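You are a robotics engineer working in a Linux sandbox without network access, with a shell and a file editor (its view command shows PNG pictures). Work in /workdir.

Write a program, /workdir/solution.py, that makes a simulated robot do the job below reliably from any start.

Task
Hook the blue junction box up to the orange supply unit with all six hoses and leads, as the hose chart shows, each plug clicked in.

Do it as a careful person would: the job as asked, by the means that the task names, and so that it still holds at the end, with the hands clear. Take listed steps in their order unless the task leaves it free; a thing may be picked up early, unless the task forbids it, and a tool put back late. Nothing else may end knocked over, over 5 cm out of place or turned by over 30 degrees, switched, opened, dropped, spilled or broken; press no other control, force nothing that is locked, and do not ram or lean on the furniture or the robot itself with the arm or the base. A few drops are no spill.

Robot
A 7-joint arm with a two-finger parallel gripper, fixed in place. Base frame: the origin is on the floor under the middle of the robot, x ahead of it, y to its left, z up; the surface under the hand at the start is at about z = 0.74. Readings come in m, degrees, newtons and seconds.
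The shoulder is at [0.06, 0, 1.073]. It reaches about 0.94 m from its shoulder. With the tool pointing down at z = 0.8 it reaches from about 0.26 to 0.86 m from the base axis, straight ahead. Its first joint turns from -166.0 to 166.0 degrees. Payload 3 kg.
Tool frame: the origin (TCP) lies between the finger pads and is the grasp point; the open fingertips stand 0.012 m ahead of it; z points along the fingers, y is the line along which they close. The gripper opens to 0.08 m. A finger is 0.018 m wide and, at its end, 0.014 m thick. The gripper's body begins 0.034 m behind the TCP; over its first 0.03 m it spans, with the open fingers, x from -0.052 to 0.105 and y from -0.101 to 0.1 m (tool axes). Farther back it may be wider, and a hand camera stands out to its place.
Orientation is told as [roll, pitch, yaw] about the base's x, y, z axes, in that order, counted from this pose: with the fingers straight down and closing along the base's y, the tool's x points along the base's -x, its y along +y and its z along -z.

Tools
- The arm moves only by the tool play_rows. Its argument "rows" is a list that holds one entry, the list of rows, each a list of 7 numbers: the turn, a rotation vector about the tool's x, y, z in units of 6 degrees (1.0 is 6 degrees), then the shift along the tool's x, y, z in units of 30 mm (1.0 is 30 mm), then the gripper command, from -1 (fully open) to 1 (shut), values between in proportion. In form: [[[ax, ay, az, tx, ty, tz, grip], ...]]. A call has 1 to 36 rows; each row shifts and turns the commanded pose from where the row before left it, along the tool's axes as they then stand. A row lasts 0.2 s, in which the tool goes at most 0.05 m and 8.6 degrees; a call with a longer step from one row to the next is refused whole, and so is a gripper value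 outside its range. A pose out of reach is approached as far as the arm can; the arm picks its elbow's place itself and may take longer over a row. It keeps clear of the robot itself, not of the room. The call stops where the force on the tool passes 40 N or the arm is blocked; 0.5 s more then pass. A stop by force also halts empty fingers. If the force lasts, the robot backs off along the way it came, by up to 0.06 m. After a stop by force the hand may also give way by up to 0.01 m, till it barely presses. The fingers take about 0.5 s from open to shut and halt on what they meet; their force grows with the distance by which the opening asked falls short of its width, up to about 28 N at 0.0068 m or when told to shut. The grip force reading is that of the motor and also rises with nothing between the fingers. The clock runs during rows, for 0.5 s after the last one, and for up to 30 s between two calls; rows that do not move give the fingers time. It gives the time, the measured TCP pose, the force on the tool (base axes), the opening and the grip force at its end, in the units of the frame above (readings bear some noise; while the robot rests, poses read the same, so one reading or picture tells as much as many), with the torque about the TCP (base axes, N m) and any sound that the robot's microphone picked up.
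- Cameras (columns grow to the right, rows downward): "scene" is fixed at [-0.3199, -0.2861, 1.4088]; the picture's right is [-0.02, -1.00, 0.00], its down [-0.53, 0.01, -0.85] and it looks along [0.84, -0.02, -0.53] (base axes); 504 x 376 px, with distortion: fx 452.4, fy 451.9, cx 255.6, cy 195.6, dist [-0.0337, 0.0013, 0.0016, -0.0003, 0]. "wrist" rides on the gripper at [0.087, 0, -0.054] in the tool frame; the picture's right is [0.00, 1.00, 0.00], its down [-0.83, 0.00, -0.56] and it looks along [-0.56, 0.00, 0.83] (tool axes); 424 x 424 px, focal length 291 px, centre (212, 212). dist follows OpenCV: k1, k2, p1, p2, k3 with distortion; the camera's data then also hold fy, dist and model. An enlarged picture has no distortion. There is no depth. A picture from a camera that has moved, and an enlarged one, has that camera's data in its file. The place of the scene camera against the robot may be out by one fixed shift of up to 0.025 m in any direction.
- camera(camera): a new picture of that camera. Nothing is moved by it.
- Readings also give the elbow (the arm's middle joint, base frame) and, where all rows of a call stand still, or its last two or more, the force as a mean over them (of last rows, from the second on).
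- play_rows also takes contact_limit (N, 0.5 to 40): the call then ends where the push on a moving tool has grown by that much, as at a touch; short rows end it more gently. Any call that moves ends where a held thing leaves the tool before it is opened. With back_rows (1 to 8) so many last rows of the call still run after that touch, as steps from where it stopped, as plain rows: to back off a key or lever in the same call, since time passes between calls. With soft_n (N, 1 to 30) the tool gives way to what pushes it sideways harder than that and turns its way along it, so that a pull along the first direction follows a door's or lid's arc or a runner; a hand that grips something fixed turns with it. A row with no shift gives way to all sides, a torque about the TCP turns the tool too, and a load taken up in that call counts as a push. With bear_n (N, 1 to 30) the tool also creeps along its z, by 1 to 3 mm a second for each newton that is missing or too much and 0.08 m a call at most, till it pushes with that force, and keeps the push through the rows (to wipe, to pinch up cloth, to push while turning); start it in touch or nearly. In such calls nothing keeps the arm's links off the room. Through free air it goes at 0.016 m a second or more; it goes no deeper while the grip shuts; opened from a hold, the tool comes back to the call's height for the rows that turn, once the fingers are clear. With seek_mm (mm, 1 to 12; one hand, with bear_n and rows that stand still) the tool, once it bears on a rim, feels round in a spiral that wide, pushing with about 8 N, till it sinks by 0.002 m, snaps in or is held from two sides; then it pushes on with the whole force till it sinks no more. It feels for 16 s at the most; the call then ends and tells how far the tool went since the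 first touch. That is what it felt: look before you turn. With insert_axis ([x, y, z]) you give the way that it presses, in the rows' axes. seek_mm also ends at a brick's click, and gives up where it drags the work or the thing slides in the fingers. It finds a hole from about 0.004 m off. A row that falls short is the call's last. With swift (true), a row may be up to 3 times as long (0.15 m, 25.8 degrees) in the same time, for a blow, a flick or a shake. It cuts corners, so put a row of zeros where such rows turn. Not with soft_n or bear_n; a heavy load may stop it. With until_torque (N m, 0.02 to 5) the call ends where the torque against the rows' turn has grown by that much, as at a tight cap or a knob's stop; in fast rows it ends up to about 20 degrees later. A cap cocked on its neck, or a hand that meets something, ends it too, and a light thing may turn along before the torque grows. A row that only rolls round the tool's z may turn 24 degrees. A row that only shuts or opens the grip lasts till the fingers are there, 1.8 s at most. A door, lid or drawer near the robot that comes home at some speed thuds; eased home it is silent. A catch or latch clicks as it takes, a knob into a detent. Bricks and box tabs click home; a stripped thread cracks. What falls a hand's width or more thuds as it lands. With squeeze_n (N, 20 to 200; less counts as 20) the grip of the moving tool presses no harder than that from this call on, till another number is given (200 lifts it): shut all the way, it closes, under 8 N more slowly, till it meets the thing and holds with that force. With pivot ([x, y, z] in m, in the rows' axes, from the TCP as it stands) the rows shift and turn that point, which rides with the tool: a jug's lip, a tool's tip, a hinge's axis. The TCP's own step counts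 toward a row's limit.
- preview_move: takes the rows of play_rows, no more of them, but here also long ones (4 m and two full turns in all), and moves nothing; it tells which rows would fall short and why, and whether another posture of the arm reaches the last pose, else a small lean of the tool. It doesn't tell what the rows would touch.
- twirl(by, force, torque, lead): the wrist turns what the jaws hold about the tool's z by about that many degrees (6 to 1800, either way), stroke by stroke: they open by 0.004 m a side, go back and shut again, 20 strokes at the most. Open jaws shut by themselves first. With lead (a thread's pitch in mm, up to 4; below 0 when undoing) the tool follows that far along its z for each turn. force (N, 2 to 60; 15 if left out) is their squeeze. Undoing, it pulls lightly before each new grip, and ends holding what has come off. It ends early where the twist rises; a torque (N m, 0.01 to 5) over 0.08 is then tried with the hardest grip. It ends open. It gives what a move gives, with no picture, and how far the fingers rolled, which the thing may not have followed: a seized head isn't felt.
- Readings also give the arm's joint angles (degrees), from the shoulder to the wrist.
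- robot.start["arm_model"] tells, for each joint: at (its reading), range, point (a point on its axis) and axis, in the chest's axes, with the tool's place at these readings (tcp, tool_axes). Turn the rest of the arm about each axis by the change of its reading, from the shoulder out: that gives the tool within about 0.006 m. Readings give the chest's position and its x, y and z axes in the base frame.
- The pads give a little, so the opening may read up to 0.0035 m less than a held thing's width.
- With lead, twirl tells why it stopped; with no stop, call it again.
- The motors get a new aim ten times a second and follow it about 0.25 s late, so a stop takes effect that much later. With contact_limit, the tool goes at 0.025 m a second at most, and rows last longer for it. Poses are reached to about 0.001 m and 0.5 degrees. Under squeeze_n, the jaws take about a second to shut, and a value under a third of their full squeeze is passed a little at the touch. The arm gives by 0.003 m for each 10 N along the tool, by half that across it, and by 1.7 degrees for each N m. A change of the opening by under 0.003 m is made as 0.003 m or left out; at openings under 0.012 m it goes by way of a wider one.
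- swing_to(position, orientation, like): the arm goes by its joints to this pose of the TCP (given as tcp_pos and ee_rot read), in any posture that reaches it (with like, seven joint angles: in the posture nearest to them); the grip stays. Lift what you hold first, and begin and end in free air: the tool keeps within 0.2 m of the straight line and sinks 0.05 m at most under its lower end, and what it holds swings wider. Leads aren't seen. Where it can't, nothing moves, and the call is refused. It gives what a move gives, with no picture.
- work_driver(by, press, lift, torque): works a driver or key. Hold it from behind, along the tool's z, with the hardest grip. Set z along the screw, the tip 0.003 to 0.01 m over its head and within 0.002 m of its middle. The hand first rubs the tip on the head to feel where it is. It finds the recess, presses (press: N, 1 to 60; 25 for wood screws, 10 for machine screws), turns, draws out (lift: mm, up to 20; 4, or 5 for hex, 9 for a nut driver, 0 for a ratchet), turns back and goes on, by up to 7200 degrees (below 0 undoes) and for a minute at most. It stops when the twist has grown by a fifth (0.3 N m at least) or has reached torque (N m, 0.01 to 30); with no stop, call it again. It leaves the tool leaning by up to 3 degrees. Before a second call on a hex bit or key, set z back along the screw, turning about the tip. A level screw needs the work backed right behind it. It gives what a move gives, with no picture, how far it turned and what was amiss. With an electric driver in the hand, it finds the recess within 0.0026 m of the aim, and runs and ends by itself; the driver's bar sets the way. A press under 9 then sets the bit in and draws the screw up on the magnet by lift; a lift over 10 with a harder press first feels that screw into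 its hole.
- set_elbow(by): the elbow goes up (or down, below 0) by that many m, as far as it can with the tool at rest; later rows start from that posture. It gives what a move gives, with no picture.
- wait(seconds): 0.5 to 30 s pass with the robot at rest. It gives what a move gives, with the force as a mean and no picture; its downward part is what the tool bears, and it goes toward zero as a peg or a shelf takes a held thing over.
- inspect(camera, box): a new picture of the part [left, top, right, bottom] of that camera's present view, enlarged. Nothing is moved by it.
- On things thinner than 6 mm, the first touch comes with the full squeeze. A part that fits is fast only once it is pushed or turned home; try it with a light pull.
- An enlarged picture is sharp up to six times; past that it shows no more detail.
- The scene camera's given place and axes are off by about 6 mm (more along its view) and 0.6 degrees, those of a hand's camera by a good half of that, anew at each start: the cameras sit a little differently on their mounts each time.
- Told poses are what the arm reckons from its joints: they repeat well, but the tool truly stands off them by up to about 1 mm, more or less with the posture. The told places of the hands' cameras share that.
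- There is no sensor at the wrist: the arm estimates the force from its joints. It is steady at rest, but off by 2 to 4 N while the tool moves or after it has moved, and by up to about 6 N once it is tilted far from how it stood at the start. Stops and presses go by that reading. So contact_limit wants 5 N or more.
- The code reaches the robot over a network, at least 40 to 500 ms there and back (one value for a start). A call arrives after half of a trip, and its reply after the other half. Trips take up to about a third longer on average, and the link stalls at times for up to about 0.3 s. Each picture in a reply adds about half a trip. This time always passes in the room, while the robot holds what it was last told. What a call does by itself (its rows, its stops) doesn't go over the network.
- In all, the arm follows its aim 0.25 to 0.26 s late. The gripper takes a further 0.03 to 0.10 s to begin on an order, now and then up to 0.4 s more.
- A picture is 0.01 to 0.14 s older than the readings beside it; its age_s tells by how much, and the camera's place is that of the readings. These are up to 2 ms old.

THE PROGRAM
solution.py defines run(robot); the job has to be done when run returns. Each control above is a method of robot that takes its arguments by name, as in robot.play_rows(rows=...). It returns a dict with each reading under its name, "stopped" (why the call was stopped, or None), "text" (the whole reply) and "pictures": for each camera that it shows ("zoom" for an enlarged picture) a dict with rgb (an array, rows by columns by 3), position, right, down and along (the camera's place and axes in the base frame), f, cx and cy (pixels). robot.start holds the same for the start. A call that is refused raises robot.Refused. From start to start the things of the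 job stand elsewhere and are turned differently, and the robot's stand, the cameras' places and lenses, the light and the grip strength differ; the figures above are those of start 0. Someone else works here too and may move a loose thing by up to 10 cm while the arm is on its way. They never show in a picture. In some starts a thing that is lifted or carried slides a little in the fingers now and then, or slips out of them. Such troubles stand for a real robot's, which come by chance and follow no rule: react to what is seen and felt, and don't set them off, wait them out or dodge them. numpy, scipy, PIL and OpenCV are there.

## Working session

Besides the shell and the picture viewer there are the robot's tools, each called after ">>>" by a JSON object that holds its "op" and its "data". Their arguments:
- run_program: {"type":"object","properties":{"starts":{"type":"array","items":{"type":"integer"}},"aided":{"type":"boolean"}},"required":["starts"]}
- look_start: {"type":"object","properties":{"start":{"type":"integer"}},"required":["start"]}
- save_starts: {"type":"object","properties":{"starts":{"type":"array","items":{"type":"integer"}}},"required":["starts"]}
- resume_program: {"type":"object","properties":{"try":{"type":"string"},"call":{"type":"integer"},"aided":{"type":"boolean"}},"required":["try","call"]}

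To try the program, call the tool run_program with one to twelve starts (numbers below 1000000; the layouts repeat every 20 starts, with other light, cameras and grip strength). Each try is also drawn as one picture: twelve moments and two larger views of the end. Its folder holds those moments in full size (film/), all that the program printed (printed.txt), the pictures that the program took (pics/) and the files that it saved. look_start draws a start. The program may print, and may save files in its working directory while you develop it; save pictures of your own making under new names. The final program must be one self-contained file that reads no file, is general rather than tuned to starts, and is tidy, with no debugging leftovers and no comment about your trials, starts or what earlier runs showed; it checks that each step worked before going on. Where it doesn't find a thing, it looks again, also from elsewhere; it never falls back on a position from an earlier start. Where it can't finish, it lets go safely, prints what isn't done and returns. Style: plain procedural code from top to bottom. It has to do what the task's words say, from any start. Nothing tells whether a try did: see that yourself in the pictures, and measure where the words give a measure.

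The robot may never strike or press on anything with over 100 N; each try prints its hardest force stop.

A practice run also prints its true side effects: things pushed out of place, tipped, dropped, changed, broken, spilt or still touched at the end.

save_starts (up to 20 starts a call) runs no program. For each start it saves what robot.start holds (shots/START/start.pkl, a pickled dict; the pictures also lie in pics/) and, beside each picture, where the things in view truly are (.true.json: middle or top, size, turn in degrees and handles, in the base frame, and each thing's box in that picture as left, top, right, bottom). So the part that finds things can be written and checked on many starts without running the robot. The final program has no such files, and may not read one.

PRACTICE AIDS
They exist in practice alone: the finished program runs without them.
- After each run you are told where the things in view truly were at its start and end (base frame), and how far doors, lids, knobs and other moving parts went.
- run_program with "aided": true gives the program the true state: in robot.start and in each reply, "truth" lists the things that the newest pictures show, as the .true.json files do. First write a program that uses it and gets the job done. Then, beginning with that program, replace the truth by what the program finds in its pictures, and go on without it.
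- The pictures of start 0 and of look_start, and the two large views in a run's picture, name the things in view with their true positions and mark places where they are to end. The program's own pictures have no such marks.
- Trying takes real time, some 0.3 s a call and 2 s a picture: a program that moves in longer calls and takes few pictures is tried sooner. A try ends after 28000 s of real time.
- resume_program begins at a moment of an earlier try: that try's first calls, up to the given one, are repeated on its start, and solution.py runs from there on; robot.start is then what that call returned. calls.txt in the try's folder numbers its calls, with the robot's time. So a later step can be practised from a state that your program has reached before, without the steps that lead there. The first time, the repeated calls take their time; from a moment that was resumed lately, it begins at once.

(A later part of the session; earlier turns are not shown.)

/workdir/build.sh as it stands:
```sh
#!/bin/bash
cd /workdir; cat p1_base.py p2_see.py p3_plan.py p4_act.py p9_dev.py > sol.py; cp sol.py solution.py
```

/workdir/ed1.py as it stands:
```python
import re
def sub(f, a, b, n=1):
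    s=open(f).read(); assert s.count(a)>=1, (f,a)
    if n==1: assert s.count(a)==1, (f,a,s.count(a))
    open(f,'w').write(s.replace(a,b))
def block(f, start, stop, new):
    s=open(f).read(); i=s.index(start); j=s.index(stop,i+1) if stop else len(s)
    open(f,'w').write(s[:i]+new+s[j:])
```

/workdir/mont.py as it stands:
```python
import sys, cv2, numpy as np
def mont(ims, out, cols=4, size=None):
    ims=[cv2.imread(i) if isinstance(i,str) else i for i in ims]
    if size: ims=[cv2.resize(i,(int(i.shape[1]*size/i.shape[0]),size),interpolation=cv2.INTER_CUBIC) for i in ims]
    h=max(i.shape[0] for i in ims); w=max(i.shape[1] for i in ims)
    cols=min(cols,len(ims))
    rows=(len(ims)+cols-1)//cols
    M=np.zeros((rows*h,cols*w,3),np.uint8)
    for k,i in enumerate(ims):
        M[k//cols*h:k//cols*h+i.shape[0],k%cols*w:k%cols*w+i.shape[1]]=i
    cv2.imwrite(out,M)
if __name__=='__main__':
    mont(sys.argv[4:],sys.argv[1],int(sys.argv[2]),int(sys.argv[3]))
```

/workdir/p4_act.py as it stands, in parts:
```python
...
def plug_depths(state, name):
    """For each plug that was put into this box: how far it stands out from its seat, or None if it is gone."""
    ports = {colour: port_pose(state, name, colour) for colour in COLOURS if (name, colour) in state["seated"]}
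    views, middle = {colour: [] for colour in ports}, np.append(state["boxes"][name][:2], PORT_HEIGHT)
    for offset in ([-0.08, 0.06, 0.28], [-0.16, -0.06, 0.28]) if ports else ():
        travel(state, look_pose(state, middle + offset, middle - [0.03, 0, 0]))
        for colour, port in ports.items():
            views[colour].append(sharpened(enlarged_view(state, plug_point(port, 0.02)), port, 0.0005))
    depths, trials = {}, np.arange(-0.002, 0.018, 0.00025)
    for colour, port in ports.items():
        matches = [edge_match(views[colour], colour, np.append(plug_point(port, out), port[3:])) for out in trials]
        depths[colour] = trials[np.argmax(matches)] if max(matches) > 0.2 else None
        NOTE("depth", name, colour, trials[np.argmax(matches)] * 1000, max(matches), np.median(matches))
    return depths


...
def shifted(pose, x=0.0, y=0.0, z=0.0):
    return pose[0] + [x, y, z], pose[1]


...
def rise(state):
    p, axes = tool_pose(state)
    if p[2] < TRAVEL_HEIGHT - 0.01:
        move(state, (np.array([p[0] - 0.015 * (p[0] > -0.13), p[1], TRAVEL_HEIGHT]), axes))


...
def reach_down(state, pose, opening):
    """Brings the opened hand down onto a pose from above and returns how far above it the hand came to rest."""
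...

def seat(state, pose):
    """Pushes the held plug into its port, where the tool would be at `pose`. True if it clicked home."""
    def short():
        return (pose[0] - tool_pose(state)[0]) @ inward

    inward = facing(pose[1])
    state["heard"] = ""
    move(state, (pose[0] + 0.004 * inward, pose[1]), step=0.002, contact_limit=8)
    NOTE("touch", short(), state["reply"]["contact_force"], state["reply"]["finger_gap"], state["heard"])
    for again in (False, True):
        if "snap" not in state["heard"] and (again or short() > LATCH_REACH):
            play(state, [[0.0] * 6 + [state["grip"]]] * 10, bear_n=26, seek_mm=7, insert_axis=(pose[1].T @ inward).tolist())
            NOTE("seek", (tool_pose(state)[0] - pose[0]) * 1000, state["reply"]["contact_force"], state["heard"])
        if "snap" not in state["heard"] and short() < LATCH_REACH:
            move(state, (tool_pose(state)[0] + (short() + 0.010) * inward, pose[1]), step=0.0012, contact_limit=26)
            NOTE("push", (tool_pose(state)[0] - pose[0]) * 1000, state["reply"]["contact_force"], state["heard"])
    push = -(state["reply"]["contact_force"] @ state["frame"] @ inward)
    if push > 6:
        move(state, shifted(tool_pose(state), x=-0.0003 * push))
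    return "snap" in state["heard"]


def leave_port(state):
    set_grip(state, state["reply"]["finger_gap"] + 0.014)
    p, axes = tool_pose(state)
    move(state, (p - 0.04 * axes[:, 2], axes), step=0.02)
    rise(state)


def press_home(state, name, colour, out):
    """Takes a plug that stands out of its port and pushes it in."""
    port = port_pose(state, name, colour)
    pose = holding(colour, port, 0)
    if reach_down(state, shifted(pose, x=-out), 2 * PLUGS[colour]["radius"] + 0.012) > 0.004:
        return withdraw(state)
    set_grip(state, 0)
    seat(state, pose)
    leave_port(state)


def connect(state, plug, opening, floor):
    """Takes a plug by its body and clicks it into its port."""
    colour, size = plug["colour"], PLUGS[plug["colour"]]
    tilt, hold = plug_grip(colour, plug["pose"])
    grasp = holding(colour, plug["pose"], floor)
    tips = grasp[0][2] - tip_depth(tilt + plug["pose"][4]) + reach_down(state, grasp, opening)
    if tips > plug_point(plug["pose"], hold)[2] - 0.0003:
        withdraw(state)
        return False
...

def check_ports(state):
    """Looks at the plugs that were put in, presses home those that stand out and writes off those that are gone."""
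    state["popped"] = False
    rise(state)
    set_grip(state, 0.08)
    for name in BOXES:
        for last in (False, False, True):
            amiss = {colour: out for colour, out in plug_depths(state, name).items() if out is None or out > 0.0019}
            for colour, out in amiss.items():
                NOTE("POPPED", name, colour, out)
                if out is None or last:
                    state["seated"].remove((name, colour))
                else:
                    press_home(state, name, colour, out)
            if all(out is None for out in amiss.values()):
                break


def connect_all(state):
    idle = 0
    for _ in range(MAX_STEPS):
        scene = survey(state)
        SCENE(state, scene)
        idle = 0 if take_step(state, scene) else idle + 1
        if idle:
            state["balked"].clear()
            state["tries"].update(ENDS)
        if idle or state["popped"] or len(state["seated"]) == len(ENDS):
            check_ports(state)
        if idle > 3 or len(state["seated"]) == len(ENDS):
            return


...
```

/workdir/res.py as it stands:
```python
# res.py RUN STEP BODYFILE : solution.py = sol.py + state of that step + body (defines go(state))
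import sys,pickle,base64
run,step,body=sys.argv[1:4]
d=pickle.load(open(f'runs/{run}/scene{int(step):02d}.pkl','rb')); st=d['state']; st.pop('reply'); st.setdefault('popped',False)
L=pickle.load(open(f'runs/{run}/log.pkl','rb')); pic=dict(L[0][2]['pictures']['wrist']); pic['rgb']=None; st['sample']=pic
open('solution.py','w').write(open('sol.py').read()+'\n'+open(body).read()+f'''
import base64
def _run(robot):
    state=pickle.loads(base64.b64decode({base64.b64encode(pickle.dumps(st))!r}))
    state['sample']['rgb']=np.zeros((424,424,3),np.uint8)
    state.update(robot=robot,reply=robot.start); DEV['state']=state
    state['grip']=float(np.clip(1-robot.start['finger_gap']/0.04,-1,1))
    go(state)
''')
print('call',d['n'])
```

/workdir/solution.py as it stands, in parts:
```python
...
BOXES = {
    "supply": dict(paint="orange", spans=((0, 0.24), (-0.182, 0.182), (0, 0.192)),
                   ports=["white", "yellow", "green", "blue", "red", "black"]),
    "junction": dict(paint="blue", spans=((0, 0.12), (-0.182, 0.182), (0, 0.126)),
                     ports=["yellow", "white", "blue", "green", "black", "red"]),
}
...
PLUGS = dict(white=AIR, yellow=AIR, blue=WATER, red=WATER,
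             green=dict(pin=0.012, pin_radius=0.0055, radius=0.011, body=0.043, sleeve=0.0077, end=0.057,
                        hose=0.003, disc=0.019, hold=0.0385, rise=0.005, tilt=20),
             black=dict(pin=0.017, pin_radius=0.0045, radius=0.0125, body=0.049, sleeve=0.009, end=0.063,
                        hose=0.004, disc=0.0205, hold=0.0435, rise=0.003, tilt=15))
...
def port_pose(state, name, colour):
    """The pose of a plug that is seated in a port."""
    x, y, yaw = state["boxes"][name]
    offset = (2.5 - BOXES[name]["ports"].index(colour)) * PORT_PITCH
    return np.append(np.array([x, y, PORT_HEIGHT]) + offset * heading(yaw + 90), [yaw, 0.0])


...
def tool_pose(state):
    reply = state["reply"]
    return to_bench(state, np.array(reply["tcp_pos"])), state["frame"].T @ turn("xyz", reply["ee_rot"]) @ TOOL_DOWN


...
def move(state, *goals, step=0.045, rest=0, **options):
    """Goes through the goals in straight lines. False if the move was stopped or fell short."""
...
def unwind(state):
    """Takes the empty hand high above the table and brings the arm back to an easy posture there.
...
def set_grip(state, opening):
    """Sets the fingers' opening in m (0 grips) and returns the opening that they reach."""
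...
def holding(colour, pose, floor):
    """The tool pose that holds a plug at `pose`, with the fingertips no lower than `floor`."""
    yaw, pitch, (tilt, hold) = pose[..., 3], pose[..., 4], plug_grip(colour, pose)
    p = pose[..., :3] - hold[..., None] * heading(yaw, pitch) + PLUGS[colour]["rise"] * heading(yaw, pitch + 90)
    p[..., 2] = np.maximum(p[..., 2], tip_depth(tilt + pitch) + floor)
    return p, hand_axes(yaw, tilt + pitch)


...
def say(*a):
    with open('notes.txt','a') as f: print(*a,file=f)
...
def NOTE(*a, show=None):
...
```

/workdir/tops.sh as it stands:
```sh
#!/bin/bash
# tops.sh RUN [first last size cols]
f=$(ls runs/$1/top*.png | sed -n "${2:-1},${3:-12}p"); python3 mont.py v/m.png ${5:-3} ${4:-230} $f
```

```bash
cd /workdir && cat > ed3.py <<'EOF'
from ed1 import *
sub('p4_act.py','''    """For each plug that was put into this box: how far it stands out from its seat, or None if it is gone."""
''','''    """For each plug that was put into this box: how far it stands out from its seat, or None if it doesn't show clearly."""
    rise(state)
    set_grip(state, 0.08)
''')
sub('p4_act.py','if max(matches) > 0.2 else None','if max(matches) > 0.22 else None')
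sub('p4_act.py','''    push = -(state["reply"]["contact_force"] @ state["frame"] @ inward)
    if push > 6:
        move(state, shifted(tool_pose(state), x=-0.0003 * push))
    return "snap" in state["heard"]
''','''    ease_off(state)
    return "snap" in state["heard"]
''')
sub('p4_act.py','''def seat(state, pose):
''','''def ease_off(state):
    """Draws back until the hand no longer presses on the panel."""
    push = -(state["reply"]["contact_force"] @ state["frame"])[0]
    if push > 6:
        move(state, shifted(tool_pose(state), x=-0.0003 * push))


def seat(state, pose):
''')
block('p4_act.py','def press_home','def connect(','''def press_home(state, name, colour, out):
    """Feels for a plug that stands `out` of its port and pushes it all the way in. False if it isn't there."""
    pose, radius = holding(colour, port_pose(state, name, colour), 0), PLUGS[colour]["radius"]
    found = reach_down(state, shifted(pose, x=-out), 2 * radius + 0.012) < 0.004 and set_grip(state, 0) > radius
    for _ in range(2 * found):
        move(state, shifted(pose, x=0.012), step=0.0012, contact_limit=30)
        NOTE("press", (tool_pose(state)[0] - pose[0]) * 1000, state["reply"]["contact_force"], state["reply"]["stopped"])
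        ease_off(state)
    leave_port(state)
    return found


''')
block('p4_act.py','def check_ports','def connect_all','''def check_ports(state):
    """Looks at the plugs that were put in and presses home any that stands out or doesn't show clearly.
    One that is gone, or stands well out even then, counts as not connected."""
    state["popped"] = False
    for name in BOXES:
        amiss = {colour: out or 0 for colour, out in plug_depths(state, name).items() if out is None or out > 0.0019}
        lost = [colour for colour, out in amiss.items() if not press_home(state, name, colour, out)]
        if len(lost) < len(amiss):
            lost += [colour for colour, out in plug_depths(state, name).items() if (out or 0) > 0.004]
        NOTE("POPPED" if amiss else "checked", name, amiss, lost)
        state["seated"] -= {(name, colour) for colour in lost}


''')
EOF
python3 ed3.py && ./build.sh && cat > x4.py <<'EOF'
def go(state):
    for name, colour, out in (("supply", "yellow", 0.006), ("supply", "white", 0.009), ("junction", "black", 0.011), ("junction", "green", 0.006), ("junction", "red", 0.03)):
        pose = holding(colour, port_pose(state, name, colour), 0)
        say('down', reach_down(state, pose, 2 * PLUGS[colour]["radius"] + 0.012))
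        say('gap', set_grip(state, 0))
        move(state, shifted(pose, x=-out), step=0.002)
        say('pulled', (tool_pose(state)[0] - pose[0]) * 1000, state['reply']['contact_force'], state['heard'])
        leave_port(state)
    connect_all(state)
    unwind(state)
EOF
python3 res.py 020_start136 17 x4.py
```

```text
call 515
```

>>> {"op": "resume_program", "data": {"try": "020_start136", "call": 515, "aided": true}}

```text
start 136: the program ran to its end; ended at 2423 s after 968 calls; force stops 0; side effects: none; picture: runs/023_start136/film.png
truly, at the start (base frame, m): white air hose middle [0.612, 0.148, 0.744]; white plug middle [0.609, 0.439, 0.748], turned 0.0 degrees; white plug middle [0.614, -0.143, 0.748], turned 0.0 degrees; yellow gas hose middle [0.488, 0.049, 0.744]; yellow plug middle [0.482, 0.34, 0.748], turned 1.0 degrees; yellow plug middle [0.495, -0.242, 0.748], turned 1.0 degrees; green control lead middle [0.706, -0.007, 0.744]; green plug middle [0.721, 0.285, 0.75], turned -3.0 degrees; green plug middle [0.688, -0.298, 0.75], turned -3.0 degrees; blue water hose middle [0.527, 0.149, 0.744]; blue plug middle [0.519, 0.44, 0.748], turned 2.0 degrees; blue plug middle [0.534, -0.143, 0.748], turned 1.0 degrees; red water hose middle [0.68, 0.136, 0.744]; red plug middle [0.7, 0.426, 0.748], turned -4.0 degrees; red plug middle [0.658, -0.155, 0.748], turned -4.0 degrees; black welding lead middle [0.562, -0.004, 0.745]
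truly, at the end (base frame, m): white air hose middle [0.652, 0.215, 0.773]; white plug middle [0.746, 0.434, 0.794], turned -85.0 degrees; white plug middle [0.746, -0.01, 0.795], turned -95.0 degrees; yellow gas hose middle [0.615, 0.213, 0.768]; yellow plug middle [0.746, 0.379, 0.794], turned -87.0 degrees; yellow plug middle [0.746, 0.045, 0.795], turned 89.0 degrees; green control lead middle [0.652, 0.099, 0.774]; green plug middle [0.743, 0.322, 0.795], turned -90.0 degrees; green plug middle [0.743, -0.123, 0.794], turned -90.0 degrees; blue water hose middle [0.615, 0.101, 0.773]; blue plug middle [0.746, 0.267, 0.795], turned -89.0 degrees; blue plug middle [0.746, -0.067, 0.795], turned 90.0 degrees; red water hose middle [0.653, -0.01, 0.771]; red plug middle [0.746, 0.21, 0.795], turned -87.0 degrees; red plug middle [0.746, -0.234, 0.795], turned 90.0 degrees; black welding lead middle [0.609, -0.007, 0.764]
real 1076 steps 20 {'shift': 12, 'SNAG': 8, 'rake': 1, 'UNWIND': 1}
```

```bash
cd /workdir && grep -v "depth\|  down\|plans\|hose " runs/023_start136/notes.txt | cut -c1-150 | head -120; ./tops.sh 023_start136 1 20 550 3
```

```text
down 0.0007118227935895421
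gap 0.0157
pulled [-2.413 -0.455  0.412] [9.6, 0.1, 1.3] snap
down 0.00021182279358960415
gap 0.0157
pulled [-7.513 -0.355 -0.388] [3.5, -2.9, -1.2] snap
down 0.00011182279358960823
gap 0.0225
pulled [-10.338   0.424  -0.288] [5.1, -1.4, 0.4] snap
down -0.00018817720641046282
gap 0.0195
pulled [-2.444  0.225 -0.488] [8.6, -2.2, 0.7] snap
down -0.0003881772064104408
gap 0.0158
  HEARD 47 pop
pulled [-29.369  -0.276   0.212] [0.8, 1.2, -1.6] snappop
--- step 1 call 63 t 1028.0 plugs 1 seated 11
  target supply blue [-0.248  0.314  0.009 92.694  0.   ]
  close [-0.248  0.313  0.007 92.617  0.363] 0.5765 change [ 0.095 -0.122 -1.721 -0.077  0.363]
  connect blue
  grasp 0.0155 0.03 25 0.03256 0.002 [-31.77   -0.33    8.455]
  touch 0.01291 [-1.1, 0.8, -0.3] 0.0155 
  seek [ 0.991 -0.855  1.257] [-2.9, -0.9, -1.0] snap
  press [ 3.287 -0.555  0.712] [-3.8, -2.2, 0.5] stopped in row 10: the force on the tool changed by as much as was asked; the commanded pose now lies
  press [ 4.287 -0.655  0.812] [1.2, 0.7, 1.2] stopped in row 8: the force on the tool changed by as much as was asked; the commanded pose now lies on
  press [-0.413 -0.055  0.012] [-4.5, -2.0, 1.7] stopped in row 11: the force on the tool changed by as much as was asked; the commanded pose now lies
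  press [-0.513  0.045 -0.288] [-3.6, -1.5, 0.3] stopped in row 8: the force on the tool changed by as much as was asked; the commanded pose now lies 
  POPPED supply white=0 yellow=0.00225 []
  press [-0.544 -0.775  0.412] [-5.5, 0.1, 1.2] stopped in row 11: the force on the tool changed by as much as was asked; the commanded pose now lies 
  press [-0.644 -0.675  0.012] [-5.7, -0.2, 0.8] stopped in row 9: the force on the tool changed by as much as was asked; the commanded pose now lies 
  press [-7.238 -1.076  0.612] [-4.7, -1.0, 0.1] stopped in row 13: the force on the tool changed by as much as was asked; the commanded pose now lies
  press [-6.838 -0.876  0.212] [-4.9, -2.0, 1.6] stopped in row 10: the force on the tool changed by as much as was asked; the commanded pose now lies
  POPPED junction green=0.00325 red=0 black=0.012 ['red', 'black']
--- step 2 call 217 t 1222.0 plugs 1 seated 10
  shift black [-0.042 -0.279  0.013 -0.591  0.   ] cost=-1.085 step=8 p=[-0.116 -0.27   0.045] yaw=-22.64 skew=0 tilt=8 flip=0 opening=0.022 to [-0.21
  pinch 0.0069
  SNAG [-0.116 -0.27   0.077] [-0.4, 0.7, -5.1] stopped in row 2: the force on the tool changed by as much as was asked; the commanded pose now lies o
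--- step 3 call 250 t 1287.4 plugs 1 seated 10
  shift black [-0.046 -0.28   0.013 -2.214  0.   ] cost=-1.017 step=8 p=[-0.117 -0.269  0.044] yaw=-27.34 skew=0 tilt=8 flip=0 opening=0.022 to [-0.20
  pinch 0.0069
  SNAG [-0.117 -0.269  0.077] [-1.9, -0.3, -5.1] stopped in row 2: the force on the tool changed by as much as was asked; the commanded pose now lies 
--- step 4 call 283 t 1352.1 plugs 1 seated 10
  shift black [-0.071 -0.279  0.013 -5.966  0.   ] cost=-0.9969 step=8 p=[-0.14  -0.256  0.036] yaw=-23.21 skew=0 tilt=8 flip=0 opening=0.022 to [-0.2
  pinch 0.0069
  SNAG [-0.141 -0.257  0.09 ] [3.2, 0.4, -5.0] stopped in row 3: the force on the tool changed by as much as was asked; the commanded pose now lies on
--- step 5 call 316 t 1419.2 plugs 1 seated 10
  shift black [-0.07  -0.281  0.013 -6.811  0.   ] cost=-0.7933 step=8 p=[-0.141 -0.255  0.04 ] yaw=151.8 skew=0 tilt=16 flip=180 opening=0.022 to [-0
  pinch 0.007
  SNAG [-0.141 -0.255  0.089] [1.6, -2.8, -5.6] stopped in row 3: the force on the tool changed by as much as was asked; the commanded pose now lies o
--- step 6 call 349 t 1491.3 plugs 1 seated 10
  rake red [ -0.029  -0.37    0.009 304.436   0.   ] None to [-0.034 -0.389  0.016]
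  raked [0.2, -0.4, -0.2]
--- step 7 call 378 t 1550.0 plugs 1 seated 10
  shift red [ -0.072  -0.385   0.009 289.616   0.   ] cost=-0.296 step=8 p=[-0.098 -0.31   0.015] yaw=56.68 skew=-48 tilt=25 flip=180 opening=0.04988 
  pinch 0.0048
--- step 8 call 410 t 1621.0 plugs 1 seated 10
  target junction red [ -0.16   -0.39    0.009 270.633   0.   ]
  close [ -0.16   -0.39    0.008 271.102  -0.197] 0.5636 change [ 0.413  0.343 -1.494  0.469 -0.197]
  connect red
  grasp 0.0155 0.03 25 0.03256 0.002 [-31.939   0.226   7.988]
  touch 0.01009 [1.5, -1.5, -2.4] 0.0155 
  seek [-0.993 -1.375  1.124] [-3.0, 0.7, -1.4] snap
--- step 9 call 451 t 1695.0 plugs 0 seated 11
  press [ 0.787 -0.055  0.512] [-5.5, -1.8, 2.1] stopped in row 11: the force on the tool changed by as much as was asked; the commanded pose now lies
  press [ 0.787 -0.355  0.312] [-6.3, -2.3, 2.3] stopped in row 9: the force on the tool changed by as much as was asked; the commanded pose now lies 
  POPPED supply white=0.0025 []
  checked junction  []
--- step 10 call 527 t 1776.2 plugs 0 seated 11
  shift black [-0.066 -0.279  0.013 -6.221  0.   ] cost=-0.6889 step=8 p=[-0.138 -0.252  0.043] yaw=-33.32 skew=0 tilt=16 flip=0 opening=0.022 to [-0.
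  pinch 0.0071
  SNAG [-0.138 -0.253  0.088] [3.3, 0.0, -2.9] stopped in row 3: the force on the tool changed by as much as was asked; the commanded pose now lies on
--- step 11 call 560 t 1840.0 plugs 0 seated 11
  shift black [-0.063 -0.278  0.013 -2.26   0.   ] cost=-0.9181 step=8 p=[-0.132 -0.257  0.049] yaw=-35.87 skew=0 tilt=16 flip=0 opening=0.022 to [-0.
  pinch 0.0071
  SNAG [-0.131 -0.257  0.089] [3.9, -1.6, -3.2] stopped in row 3: the force on the tool changed by as much as was asked; the commanded pose now lies o
--- step 12 call 593 t 1904.3 plugs 0 seated 11
  checked supply  []
  checked junction  []
--- step 13 call 642 t 1955.8 plugs 0 seated 11
  checked supply  []
  checked junction  []
--- step 14 call 691 t 2006.6 plugs 0 seated 11
  shift black [-0.067 -0.28   0.013 -5.707  0.   ] cost=-0.6773 step=8 p=[-0.138 -0.255  0.045] yaw=2.043 skew=35 tilt=8 flip=0 opening=0.03946 to [-0
  pinch 0.0073
  SNAG [-0.138 -0.255  0.088] [3.0, -3.3, -4.0] stopped in row 3: the force on the tool changed by as much as was asked; the commanded pose now lies o
--- step 15 call 724 t 2069.8 plugs 1 seated 11
  shift black [-0.004 -0.279  0.053 -2.448 21.598] cost=-0.96 step=8 p=[-0.072 -0.276  0.054] yaw=-23.57 skew=-20 tilt=8 flip=0 opening=0.02996 to [-0
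  pinch 0.0129
--- step 16 call 753 t 2126.1 plugs 0 seated 11
  checked supply  []
  checked junction  []
--- step 17 call 802 t 2176.1 plugs 1 seated 11
  shift black [-0.004 -0.279  0.053 -2.812 21.255] cost=-0.7556 step=8 p=[-0.075 -0.275  0.052] yaw=15.34 skew=20 tilt=16 flip=0 opening=0.02996 to [-
  pinch 0.0113
--- step 18 call 831 t 2231.4 plugs 0 seated 11
  shift black [-0.067 -0.278  0.013 -7.112  0.   ] cost=-0.985 step=8 p=[-0.139 -0.253  0.048] yaw=-30.44 skew=0 tilt=16 flip=0 opening=0.022 to [-0.2
  pinch 0.0071
  SNAG [-0.138 -0.253  0.085] [1.8, -1.1, -1.7] stopped in row 3: the force on the tool changed by as much as was asked; the commanded pose now lies o
--- step 19 call 864 t 2293.7 plugs 1 seated 11
  shift black [-0.006 -0.279  0.056 -2.193 21.964] cost=-0.834 step=8 p=[-0.079 -0.276  0.053] yaw=-4.887 skew=0 tilt=25 flip=0 opening=0.022 to [-0.2
  pinch 0.0099
  HEARD 871 pop
  checked supply  []
  checked junction  []
--- step 20 call 916 t 2363.1 plugs 1 seated 11
  target junction black [ -0.169  -0.376   0.005 313.493 -15.904]
  close [ -0.17   -0.374   0.01  313.609 -13.147] 0.4913 change [-1.339  1.482  4.787  0.115  2.757]
  connect black
  grasp 0.0224 0.037 15 0.0435 0.002 [-43.248  -0.032   2.856]
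  touch 0.00599 [-1.3, 2.0, -2.8] 0.0224 
  push [-0.59  -0.776 -0.944] [-4.6, 2.1, -2.3] snap
  checked supply  []
  checked junction  []
  UNWIND [-0.14  -0.176  0.38 ] [-124.  -39.   93.   95.   41.   97.  -40.]
--- step 20 call 968 t 2422.8 plugs 0 seated 12
```

View /workdir/v/m.png

```text
read_image /workdir/v/m.png failed: ret.returncode=1, ret.stderr=b'convert: the picture is 4536x3850 pixels; each side may be at most 4096\n'
```

```bash
cd /workdir && cat > ed3.py <<'EOF'
from ed1 import *
sub('p4_act.py','''    for _ in range(2 * found):
        move(state, shifted(pose, x=0.012), step=0.0012, contact_limit=30)
        NOTE("press", (tool_pose(state)[0] - pose[0]) * 1000, state["reply"]["contact_force"], state["reply"]["stopped"])
        ease_off(state)
''','''    if found:
        move(state, shifted(pose, x=0.012), step=0.0012, contact_limit=30)
        NOTE("press", (tool_pose(state)[0] - pose[0]) * 1000, state["reply"]["contact_force"], state["reply"]["stopped"])
        ease_off(state)
        if tool_pose(state)[0][0] < pose[0][0] - 0.004:
            seat(state, pose)
''')
EOF
python3 ed3.py && ./build.sh && sed -i 's/, ("junction", "red", 0.03)//' x4.py && python3 res.py 020_start136 17 x4.py; awk 'length>130{print FILENAME":"FNR": "length}' p1_base.py p2_see.py p3_plan.py p4_act.py | wc -l;  awk 'length>120 && !/NOTE/' p1_base.py p2_see.py p3_plan.py p4_act.py | wc -l
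```

```text
call 515
10
38
```

>>> {"op": "resume_program", "data": {"try": "020_start136", "call": 515, "aided": true}}

```text
start 136: the program ran to its end; ended at 1178 s after 180 calls; force stops 0; side effects: none; picture: runs/024_start136/film.png
truly, at the start (base frame, m): white air hose middle [0.612, 0.148, 0.744]; white plug middle [0.609, 0.439, 0.748], turned 0.0 degrees; white plug middle [0.614, -0.143, 0.748], turned 0.0 degrees; yellow gas hose middle [0.488, 0.049, 0.744]; yellow plug middle [0.482, 0.34, 0.748], turned 1.0 degrees; yellow plug middle [0.495, -0.242, 0.748], turned 1.0 degrees; green control lead middle [0.706, -0.007, 0.744]; green plug middle [0.721, 0.285, 0.75], turned -3.0 degrees; green plug middle [0.688, -0.298, 0.75], turned -3.0 degrees; blue water hose middle [0.527, 0.149, 0.744]; blue plug middle [0.519, 0.44, 0.748], turned 2.0 degrees; blue plug middle [0.534, -0.143, 0.748], turned 1.0 degrees; red water hose middle [0.68, 0.136, 0.744]; red plug middle [0.7, 0.426, 0.748], turned -4.0 degrees; red plug middle [0.658, -0.155, 0.748], turned -4.0 degrees; black welding lead middle [0.562, -0.004, 0.745]
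truly, at the end (base frame, m): white air hose middle [0.65, 0.214, 0.773]; white plug middle [0.742, 0.434, 0.794], turned -84.0 degrees; white plug middle [0.746, -0.01, 0.795], turned -94.0 degrees; yellow gas hose middle [0.616, 0.213, 0.769]; yellow plug middle [0.746, 0.379, 0.794], turned -88.0 degrees; yellow plug middle [0.746, 0.045, 0.795], turned 88.0 degrees; green control lead middle [0.651, 0.1, 0.775]; green plug middle [0.743, 0.322, 0.795], turned -89.0 degrees; green plug middle [0.743, -0.123, 0.794], turned -90.0 degrees; blue water hose middle [0.615, 0.101, 0.773]; blue plug middle [0.746, 0.267, 0.795], turned -90.0 degrees; blue plug middle [0.746, -0.067, 0.795], turned 90.0 degrees; red water hose middle [0.653, -0.01, 0.772]; red plug middle [0.746, 0.211, 0.795], turned -88.0 degrees; red plug middle [0.746, -0.234, 0.795], turned 90.0 degrees; black welding lead middle [0.607, -0.013, 0.765]
real 189 steps 1 {'UNWIND': 1}
```

```bash
cd /workdir && grep -v "  down\|plans\|hose " runs/024_start136/notes.txt | cut -c1-110 | tail -52
```

```text
down 0.00021182279358960415
gap 0.0157
pulled [-7.513 -0.355 -0.388] [3.5, -2.9, -1.2] snap
down -0.00028817720641045874
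gap 0.0225
pulled [-9.938  0.224 -0.288] [5.2, -1.3, 0.5] snap
down -8.817720641047383e-05
gap 0.0195
pulled [-1.944  0.225 -0.388] [9.7, -3.2, 0.8] snap
--- step 1 call 53 t 1012.1 plugs 1 seated 11
  target supply blue [-0.248  0.313  0.009 92.725  0.   ]
  close [-0.248  0.313  0.007 92.663  0.211] 0.5628 change [-0.062 -0.076 -1.889 -0.062  0.211]
  connect blue
  grasp 0.0157 0.03 25 0.03256 0.002 [-32.637   0.8     7.84 ]
  touch 0.01274 [-3.5, -1.6, -0.3] 0.0157 
  seek [ 1.759 -1.255  0.972] [-4.2, -0.3, -1.2] snap
  depth supply green 0 0.2844 0.1751
  depth supply red -0.25 0.481 0.2647
  depth supply white 7.75 0.1976 0.1727
  depth supply black 0.5 0.5122 0.2816
  depth supply blue -0.5 0.4962 0.246
  depth supply yellow 2 0.5576 0.3131
  press [3.487 0.045 0.312] [-5.8, -4.2, 0.7] stopped in row 10: the force on the tool changed by as much as w
  press [-0.513  0.145  0.312] [-6.7, -3.1, 2.2] stopped in row 10: the force on the tool changed by as much a
  depth supply green 0 0.2993 0.186
  depth supply red -0.25 0.5168 0.2775
  depth supply white 4 0.2711 0.189
  depth supply black 0.25 0.5439 0.2974
  depth supply blue -0.25 0.5202 0.2542
  depth supply yellow 0.25 0.5577 0.2847
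  POPPED supply white=0 yellow=0.002 []
  depth junction green 2.75 0.2971 0.1821
  depth junction red -0.25 0.3741 0.2368
  depth junction white 0 0.3825 0.2166
  depth junction black 11.25 0.2559 0.1906
  depth junction blue -0.25 0.5421 0.2919
  depth junction yellow -0.25 0.5175 0.288
  press [ 0.356 -0.675  0.312] [-5.9, -1.0, -0.2] stopped in row 11: the force on the tool changed by as much 
  press [-6.738 -0.876  0.212] [-4.1, -1.4, 0.7] stopped in row 12: the force on the tool changed by as much a
  touch 0.006738 [-1.2, -1.2, 0.5] 0.0223 
  push [-6.638 -0.776  0.112] [-3.4, -1.7, 1.0] 
  seek [-5.338 -2.376  5.612] [-9.2, 10.0, -2.1] 
  push [-1.138 -1.976  5.312] [-5.8, 1.0, 0.4] 
  depth junction green 0.25 0.4255 0.2132
  depth junction red 0 0.3603 0.2235
  depth junction white 0.25 0.4083 0.2292
  depth junction black 0.75 0.3594 0.2238
  depth junction blue 0.25 0.5248 0.2823
  depth junction yellow 0 0.5276 0.297
  POPPED junction green=0.00275 black=0.01125 []
  UNWIND [-0.14  -0.176  0.38 ] [-124.  -42.   91.   94.   44.  100.  -42.]
--- step 1 call 180 t 1178.3 plugs 0 seated 12
```

```bash
cd /workdir && cat > ed3.py <<'EOF'
from ed1 import *
sub('p4_act.py','''how far it stands out from its seat, or None if it doesn't show clearly."""''','''how far it stands out from its seat.
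    One that doesn't show clearly counts as standing out a little, at the least."""''')
sub('p4_act.py','depths[colour] = trials[np.argmax(matches)] if max(matches) > 0.22 else None','depths[colour] = max(trials[np.argmax(matches)], 0.002 * (max(matches) < 0.22))')
sub('p4_act.py','np.arange(-0.002, 0.018, 0.00025)','np.arange(-0.002, 0.015, 0.00025)')
block('p4_act.py','def check_ports','def connect_all','''def check_ports(state):
    """Looks at the plugs that were put in and presses home any that stands out.
    One that is gone, or still stands out after two presses, counts as not connected."""
    state["popped"] = False
    for name in BOXES:
        for leeway, may_press in ((0.0019, True), (0.0025, True), (0.0035, False)):
            amiss = {colour: out for colour, out in plug_depths(state, name).items() if out > leeway}
            NOTE("POPPED" if amiss else "checked", name, amiss)
            for colour, out in amiss.items():
                if not (may_press and press_home(state, name, colour, out)):
                    state["seated"].remove((name, colour))
            if not amiss:
                break


''')
EOF
python3 ed3.py && ./build.sh && python3 res.py 020_start136 17 x4.py; awk 'length>120 && !/NOTE/{print FILENAME":"FNR": "$0}' p1_base.py p2_see.py p3_plan.py p4_act.py
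```

```text
call 515
p1_base.py:198:         state["reply"] = state["robot"].swing_to(position=high.tolist(), orientation=[0, 0, yaw], like=[yaw, -10, 0, 120, 0, 50, 0])
p1_base.py:417:         for y, yaw, tilt in ((-0.30, 40, 8), (-0.19, 0, 20), (-0.07, -40, 8), (0.07, 40, 8), (0.19, 0, 20), (0.28, -35, 8)):
p1_base.py:426:                 grip=-1.0, heard="", popped=False, seated=set(), balked=set(), tries=Counter(), dice=np.random.default_rng(0),
p2_see.py:30:     outlines = [project(hand, corners((-0.013, 0.012), (side * 0.037, side * 0.07), (-0.04, 0.015))) for side in (-1, 1)]
p2_see.py:64:     layers["black"] = np.maximum(black, closed * ramp(cool, 0.03, 0.09) * ramp(strength, 0.45, 0.3) * ramp(light, 0.2, 0))
p2_see.py:65:     layers["white"] = (ramp(0.5 * light + 1.5 * cool, 0.05, 0.28) * ramp(strength, 0.36, 0.26) * ramp(light, -0.35, -0.1)
p2_see.py:123:         parts.append(np.column_stack([np.tile(view["pos"], (len(rows), 1)), unit(rays(view, np.column_stack([columns, rows]))),
p2_see.py:139:     radii = [size["pin_radius"], size["radius"], size["radius"], (size["sleeve"] + size["hose"]) / 2 + 0.0005, size["hose"]]
p2_see.py:157:     return (shape - 10 / (np.sum(weight * drawn[0] ** 2) + 10)) * 0.8 + 0.2 * np.sum(drawn[1] * seen[1]) / (np.sum(drawn[1] ** 2) + 5)
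p2_see.py:194:         guesses = [np.append(middle + (size["body"] + COLLAR) / 2 * heading(yaw), [yaw, 0]) for yaw in range(0, 360, 15)]
p2_see.py:211:     for back, radius, count in ((COLLAR, size["radius"], 10), (size["body"], size["sleeve"], 6), (size["end"], neck, 4)):
p2_see.py:220:     return dict(view, rgb=cv2.GaussianBlur(np.sqrt(view["rgb"].astype(np.float32) + 4), (0, 0), blur * scale), blur=blur)
p2_see.py:228:         one, other = sample(view["rgb"], project(view, points + np.multiply.outer([-view["blur"], view["blur"]], across)))
p2_see.py:243:         x = x + steps * minimize(lambda change: -edge_match(sharp, colour, posed(x + steps * change)), np.zeros(5), method="Nelder-Mead",
p2_see.py:244:                                  options=dict(initial_simplex=np.vstack([np.zeros(5), 1.5 * np.eye(5)]), xatol=0.15, fatol=1)).x
p3_plan.py:12:             corners((-0.0525, -0.036), (-0.016, 0, 0.016), (-0.045,)), 0.05 * heading(np.arange(0, 360, 45)) - 0.17 * UP,
p3_plan.py:13:             corners((0.06, 0.08, 0.0996), (-0.014, 0, 0.014), (-0.0503,)), corners((0.114,), (-0.014, 0, 0.014), (-0.067,))]
p3_plan.py:49:             cv2.fillConvexPoly(heights, cv2.convexHull(np.column_stack(cells(part)[::-1]).astype(np.int32)), spans[2][1])
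p3_plan.py:86:     return overlap(heights, placed(corners((-0.009, 0, 0.009), np.linspace(-0.5, 0.5, 11) * opening, (0.012,)), p, axes))
p3_plan.py:127:     for opening, floor in itertools.product(2 * PLUGS[colour]["radius"] + np.array([0.005, 0.008, 0.012]), (DEEP, SHALLOW)):
p3_plan.py:141:     steps, flips, tilts, depths = corners(range(first, min(len(hose) - 1, last + 1)), (0, 180), (8, 16, 25), (0.0053, 0.003)).reshape(-1, 4).T
p3_plan.py:146:         opening = min(0.08, 2 * (size["hose"] + berth + 0.009 * abs(np.sin(np.radians(skew)))) / np.cos(np.radians(skew)))
p3_plan.py:150:         free = np.where(barred | (between_fingers(others, p, axes, opening) > 0.001), -1, room(state, maps, p, axes, opening))
p3_plan.py:151:         cost = (0.15 * (steps - first) + 0.006 * abs(skew) + 0.01 * tilts + 0.001 * flips - free - 60 * berth - 150 * depths
p3_plan.py:153:         pinches += [dict(cost=cost[k], step=steps[k], p=p[k], yaw=yaws[k], skew=skew, tilt=tilts[k], flip=flips[k], opening=opening)
p3_plan.py:215:     line = laid[:, None, :3] - np.arange(-size["pin"], size["end"] + 0.04, 0.007)[:, None] * heading(laid[:, 3])[:, None]
p3_plan.py:224:     keep = np.flatnonzero(on_table(line, 0.025).all(1) & (body < 0.1) & (abs(turned) < 150) & (distance > 0.02 + 0.03 * spread)
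p3_plan.py:225:                           & (slack(state, colour, points, -heading(way + swing + twist), 0.01 * step + plug["hidden"]) > 0))
p3_plan.py:231:         free = np.array([grasp_room(state, maps, colour, poses, 2 * size["radius"] + 0.006, floor) for floor in (DEEP, SHALLOW)])
p3_plan.py:271:             options.append((0.04 * k + 150 * max(0.008 - hooked, 0) + 2 * (not free) + spread * state["dice"].random(), (p, axes)))
p3_plan.py:288:                     cost = 0.1 * (pinch["cost"] + place[0]) if first == nearest else 1 + 0.3 * (pinch["cost"] + place[0])
p3_plan.py:307:                 + sum(0.6 * covered(state, scene, plug) + 0.5 * max(state["tries"][plug["end"]] - 4, 0) for plug in plugs))
p3_plan.py:318:         spare = HOSE_LENGTH - bend_length(plug_point(other["pose"], end), -heading(other["pose"][3]), plug_point(port, end), heading(port[3]))
p4_act.py:25:     poses = [pose for match, pose in find_plugs(views, colour, points) if match > 0.62 and fixed[cells(pose)] < 0.1][:len(names)]
p4_act.py:175:         move(state, (back, axes), (np.array([*back[:2], max(back[2], TRAVEL_HEIGHT)]), axes), step=0.02, contact_limit=7)
p4_act.py:208:             play(state, [[0.0] * 6 + [state["grip"]]] * 10, bear_n=26, seek_mm=7, insert_axis=(pose[1].T @ inward).tolist())
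p4_act.py:327:         return covered(state, scene, plug) + 3 * plug["hose"][4, 0] + 0.3 * (plug["colour"] == colour) + 0.3 * state["tries"][plug["end"]]
```

>>> {"op": "resume_program", "data": {"try": "020_start136", "call": 515, "aided": true}}

```text
start 136: the program ran to its end; ended at 1203 s after 184 calls; force stops 1, the hardest at 40 N; side effects: none; picture: runs/025_start136/film.png
truly, at the start (base frame, m): white air hose middle [0.612, 0.148, 0.744]; white plug middle [0.609, 0.439, 0.748], turned 0.0 degrees; white plug middle [0.614, -0.143, 0.748], turned 0.0 degrees; yellow gas hose middle [0.488, 0.049, 0.744]; yellow plug middle [0.482, 0.34, 0.748], turned 1.0 degrees; yellow plug middle [0.495, -0.242, 0.748], turned 1.0 degrees; green control lead middle [0.706, -0.007, 0.744]; green plug middle [0.721, 0.285, 0.75], turned -3.0 degrees; green plug middle [0.688, -0.298, 0.75], turned -3.0 degrees; blue water hose middle [0.527, 0.149, 0.744]; blue plug middle [0.519, 0.44, 0.748], turned 2.0 degrees; blue plug middle [0.534, -0.143, 0.748], turned 1.0 degrees; red water hose middle [0.68, 0.136, 0.744]; red plug middle [0.7, 0.426, 0.748], turned -4.0 degrees; red plug middle [0.658, -0.155, 0.748], turned -4.0 degrees; black welding lead middle [0.562, -0.004, 0.745]
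truly, at the end (base frame, m): white air hose middle [0.653, 0.215, 0.774]; white plug middle [0.746, 0.435, 0.795], turned -89.0 degrees; white plug middle [0.746, -0.01, 0.795], turned -94.0 degrees; yellow gas hose middle [0.615, 0.213, 0.769]; yellow plug middle [0.746, 0.379, 0.795], turned -89.0 degrees; yellow plug middle [0.746, 0.045, 0.795], turned 89.0 degrees; green control lead middle [0.651, 0.1, 0.775]; green plug middle [0.743, 0.322, 0.795], turned -89.0 degrees; green plug middle [0.743, -0.123, 0.794], turned -90.0 degrees; blue water hose middle [0.615, 0.101, 0.774]; blue plug middle [0.746, 0.267, 0.795], turned -89.0 degrees; blue plug middle [0.746, -0.067, 0.795], turned 90.0 degrees; red water hose middle [0.653, -0.011, 0.772]; red plug middle [0.746, 0.211, 0.795], turned -88.0 degrees; red plug middle [0.746, -0.234, 0.795], turned 90.0 degrees; black welding lead middle [0.608, -0.014, 0.766]
real 196 steps 1 {'UNWIND': 1}
```

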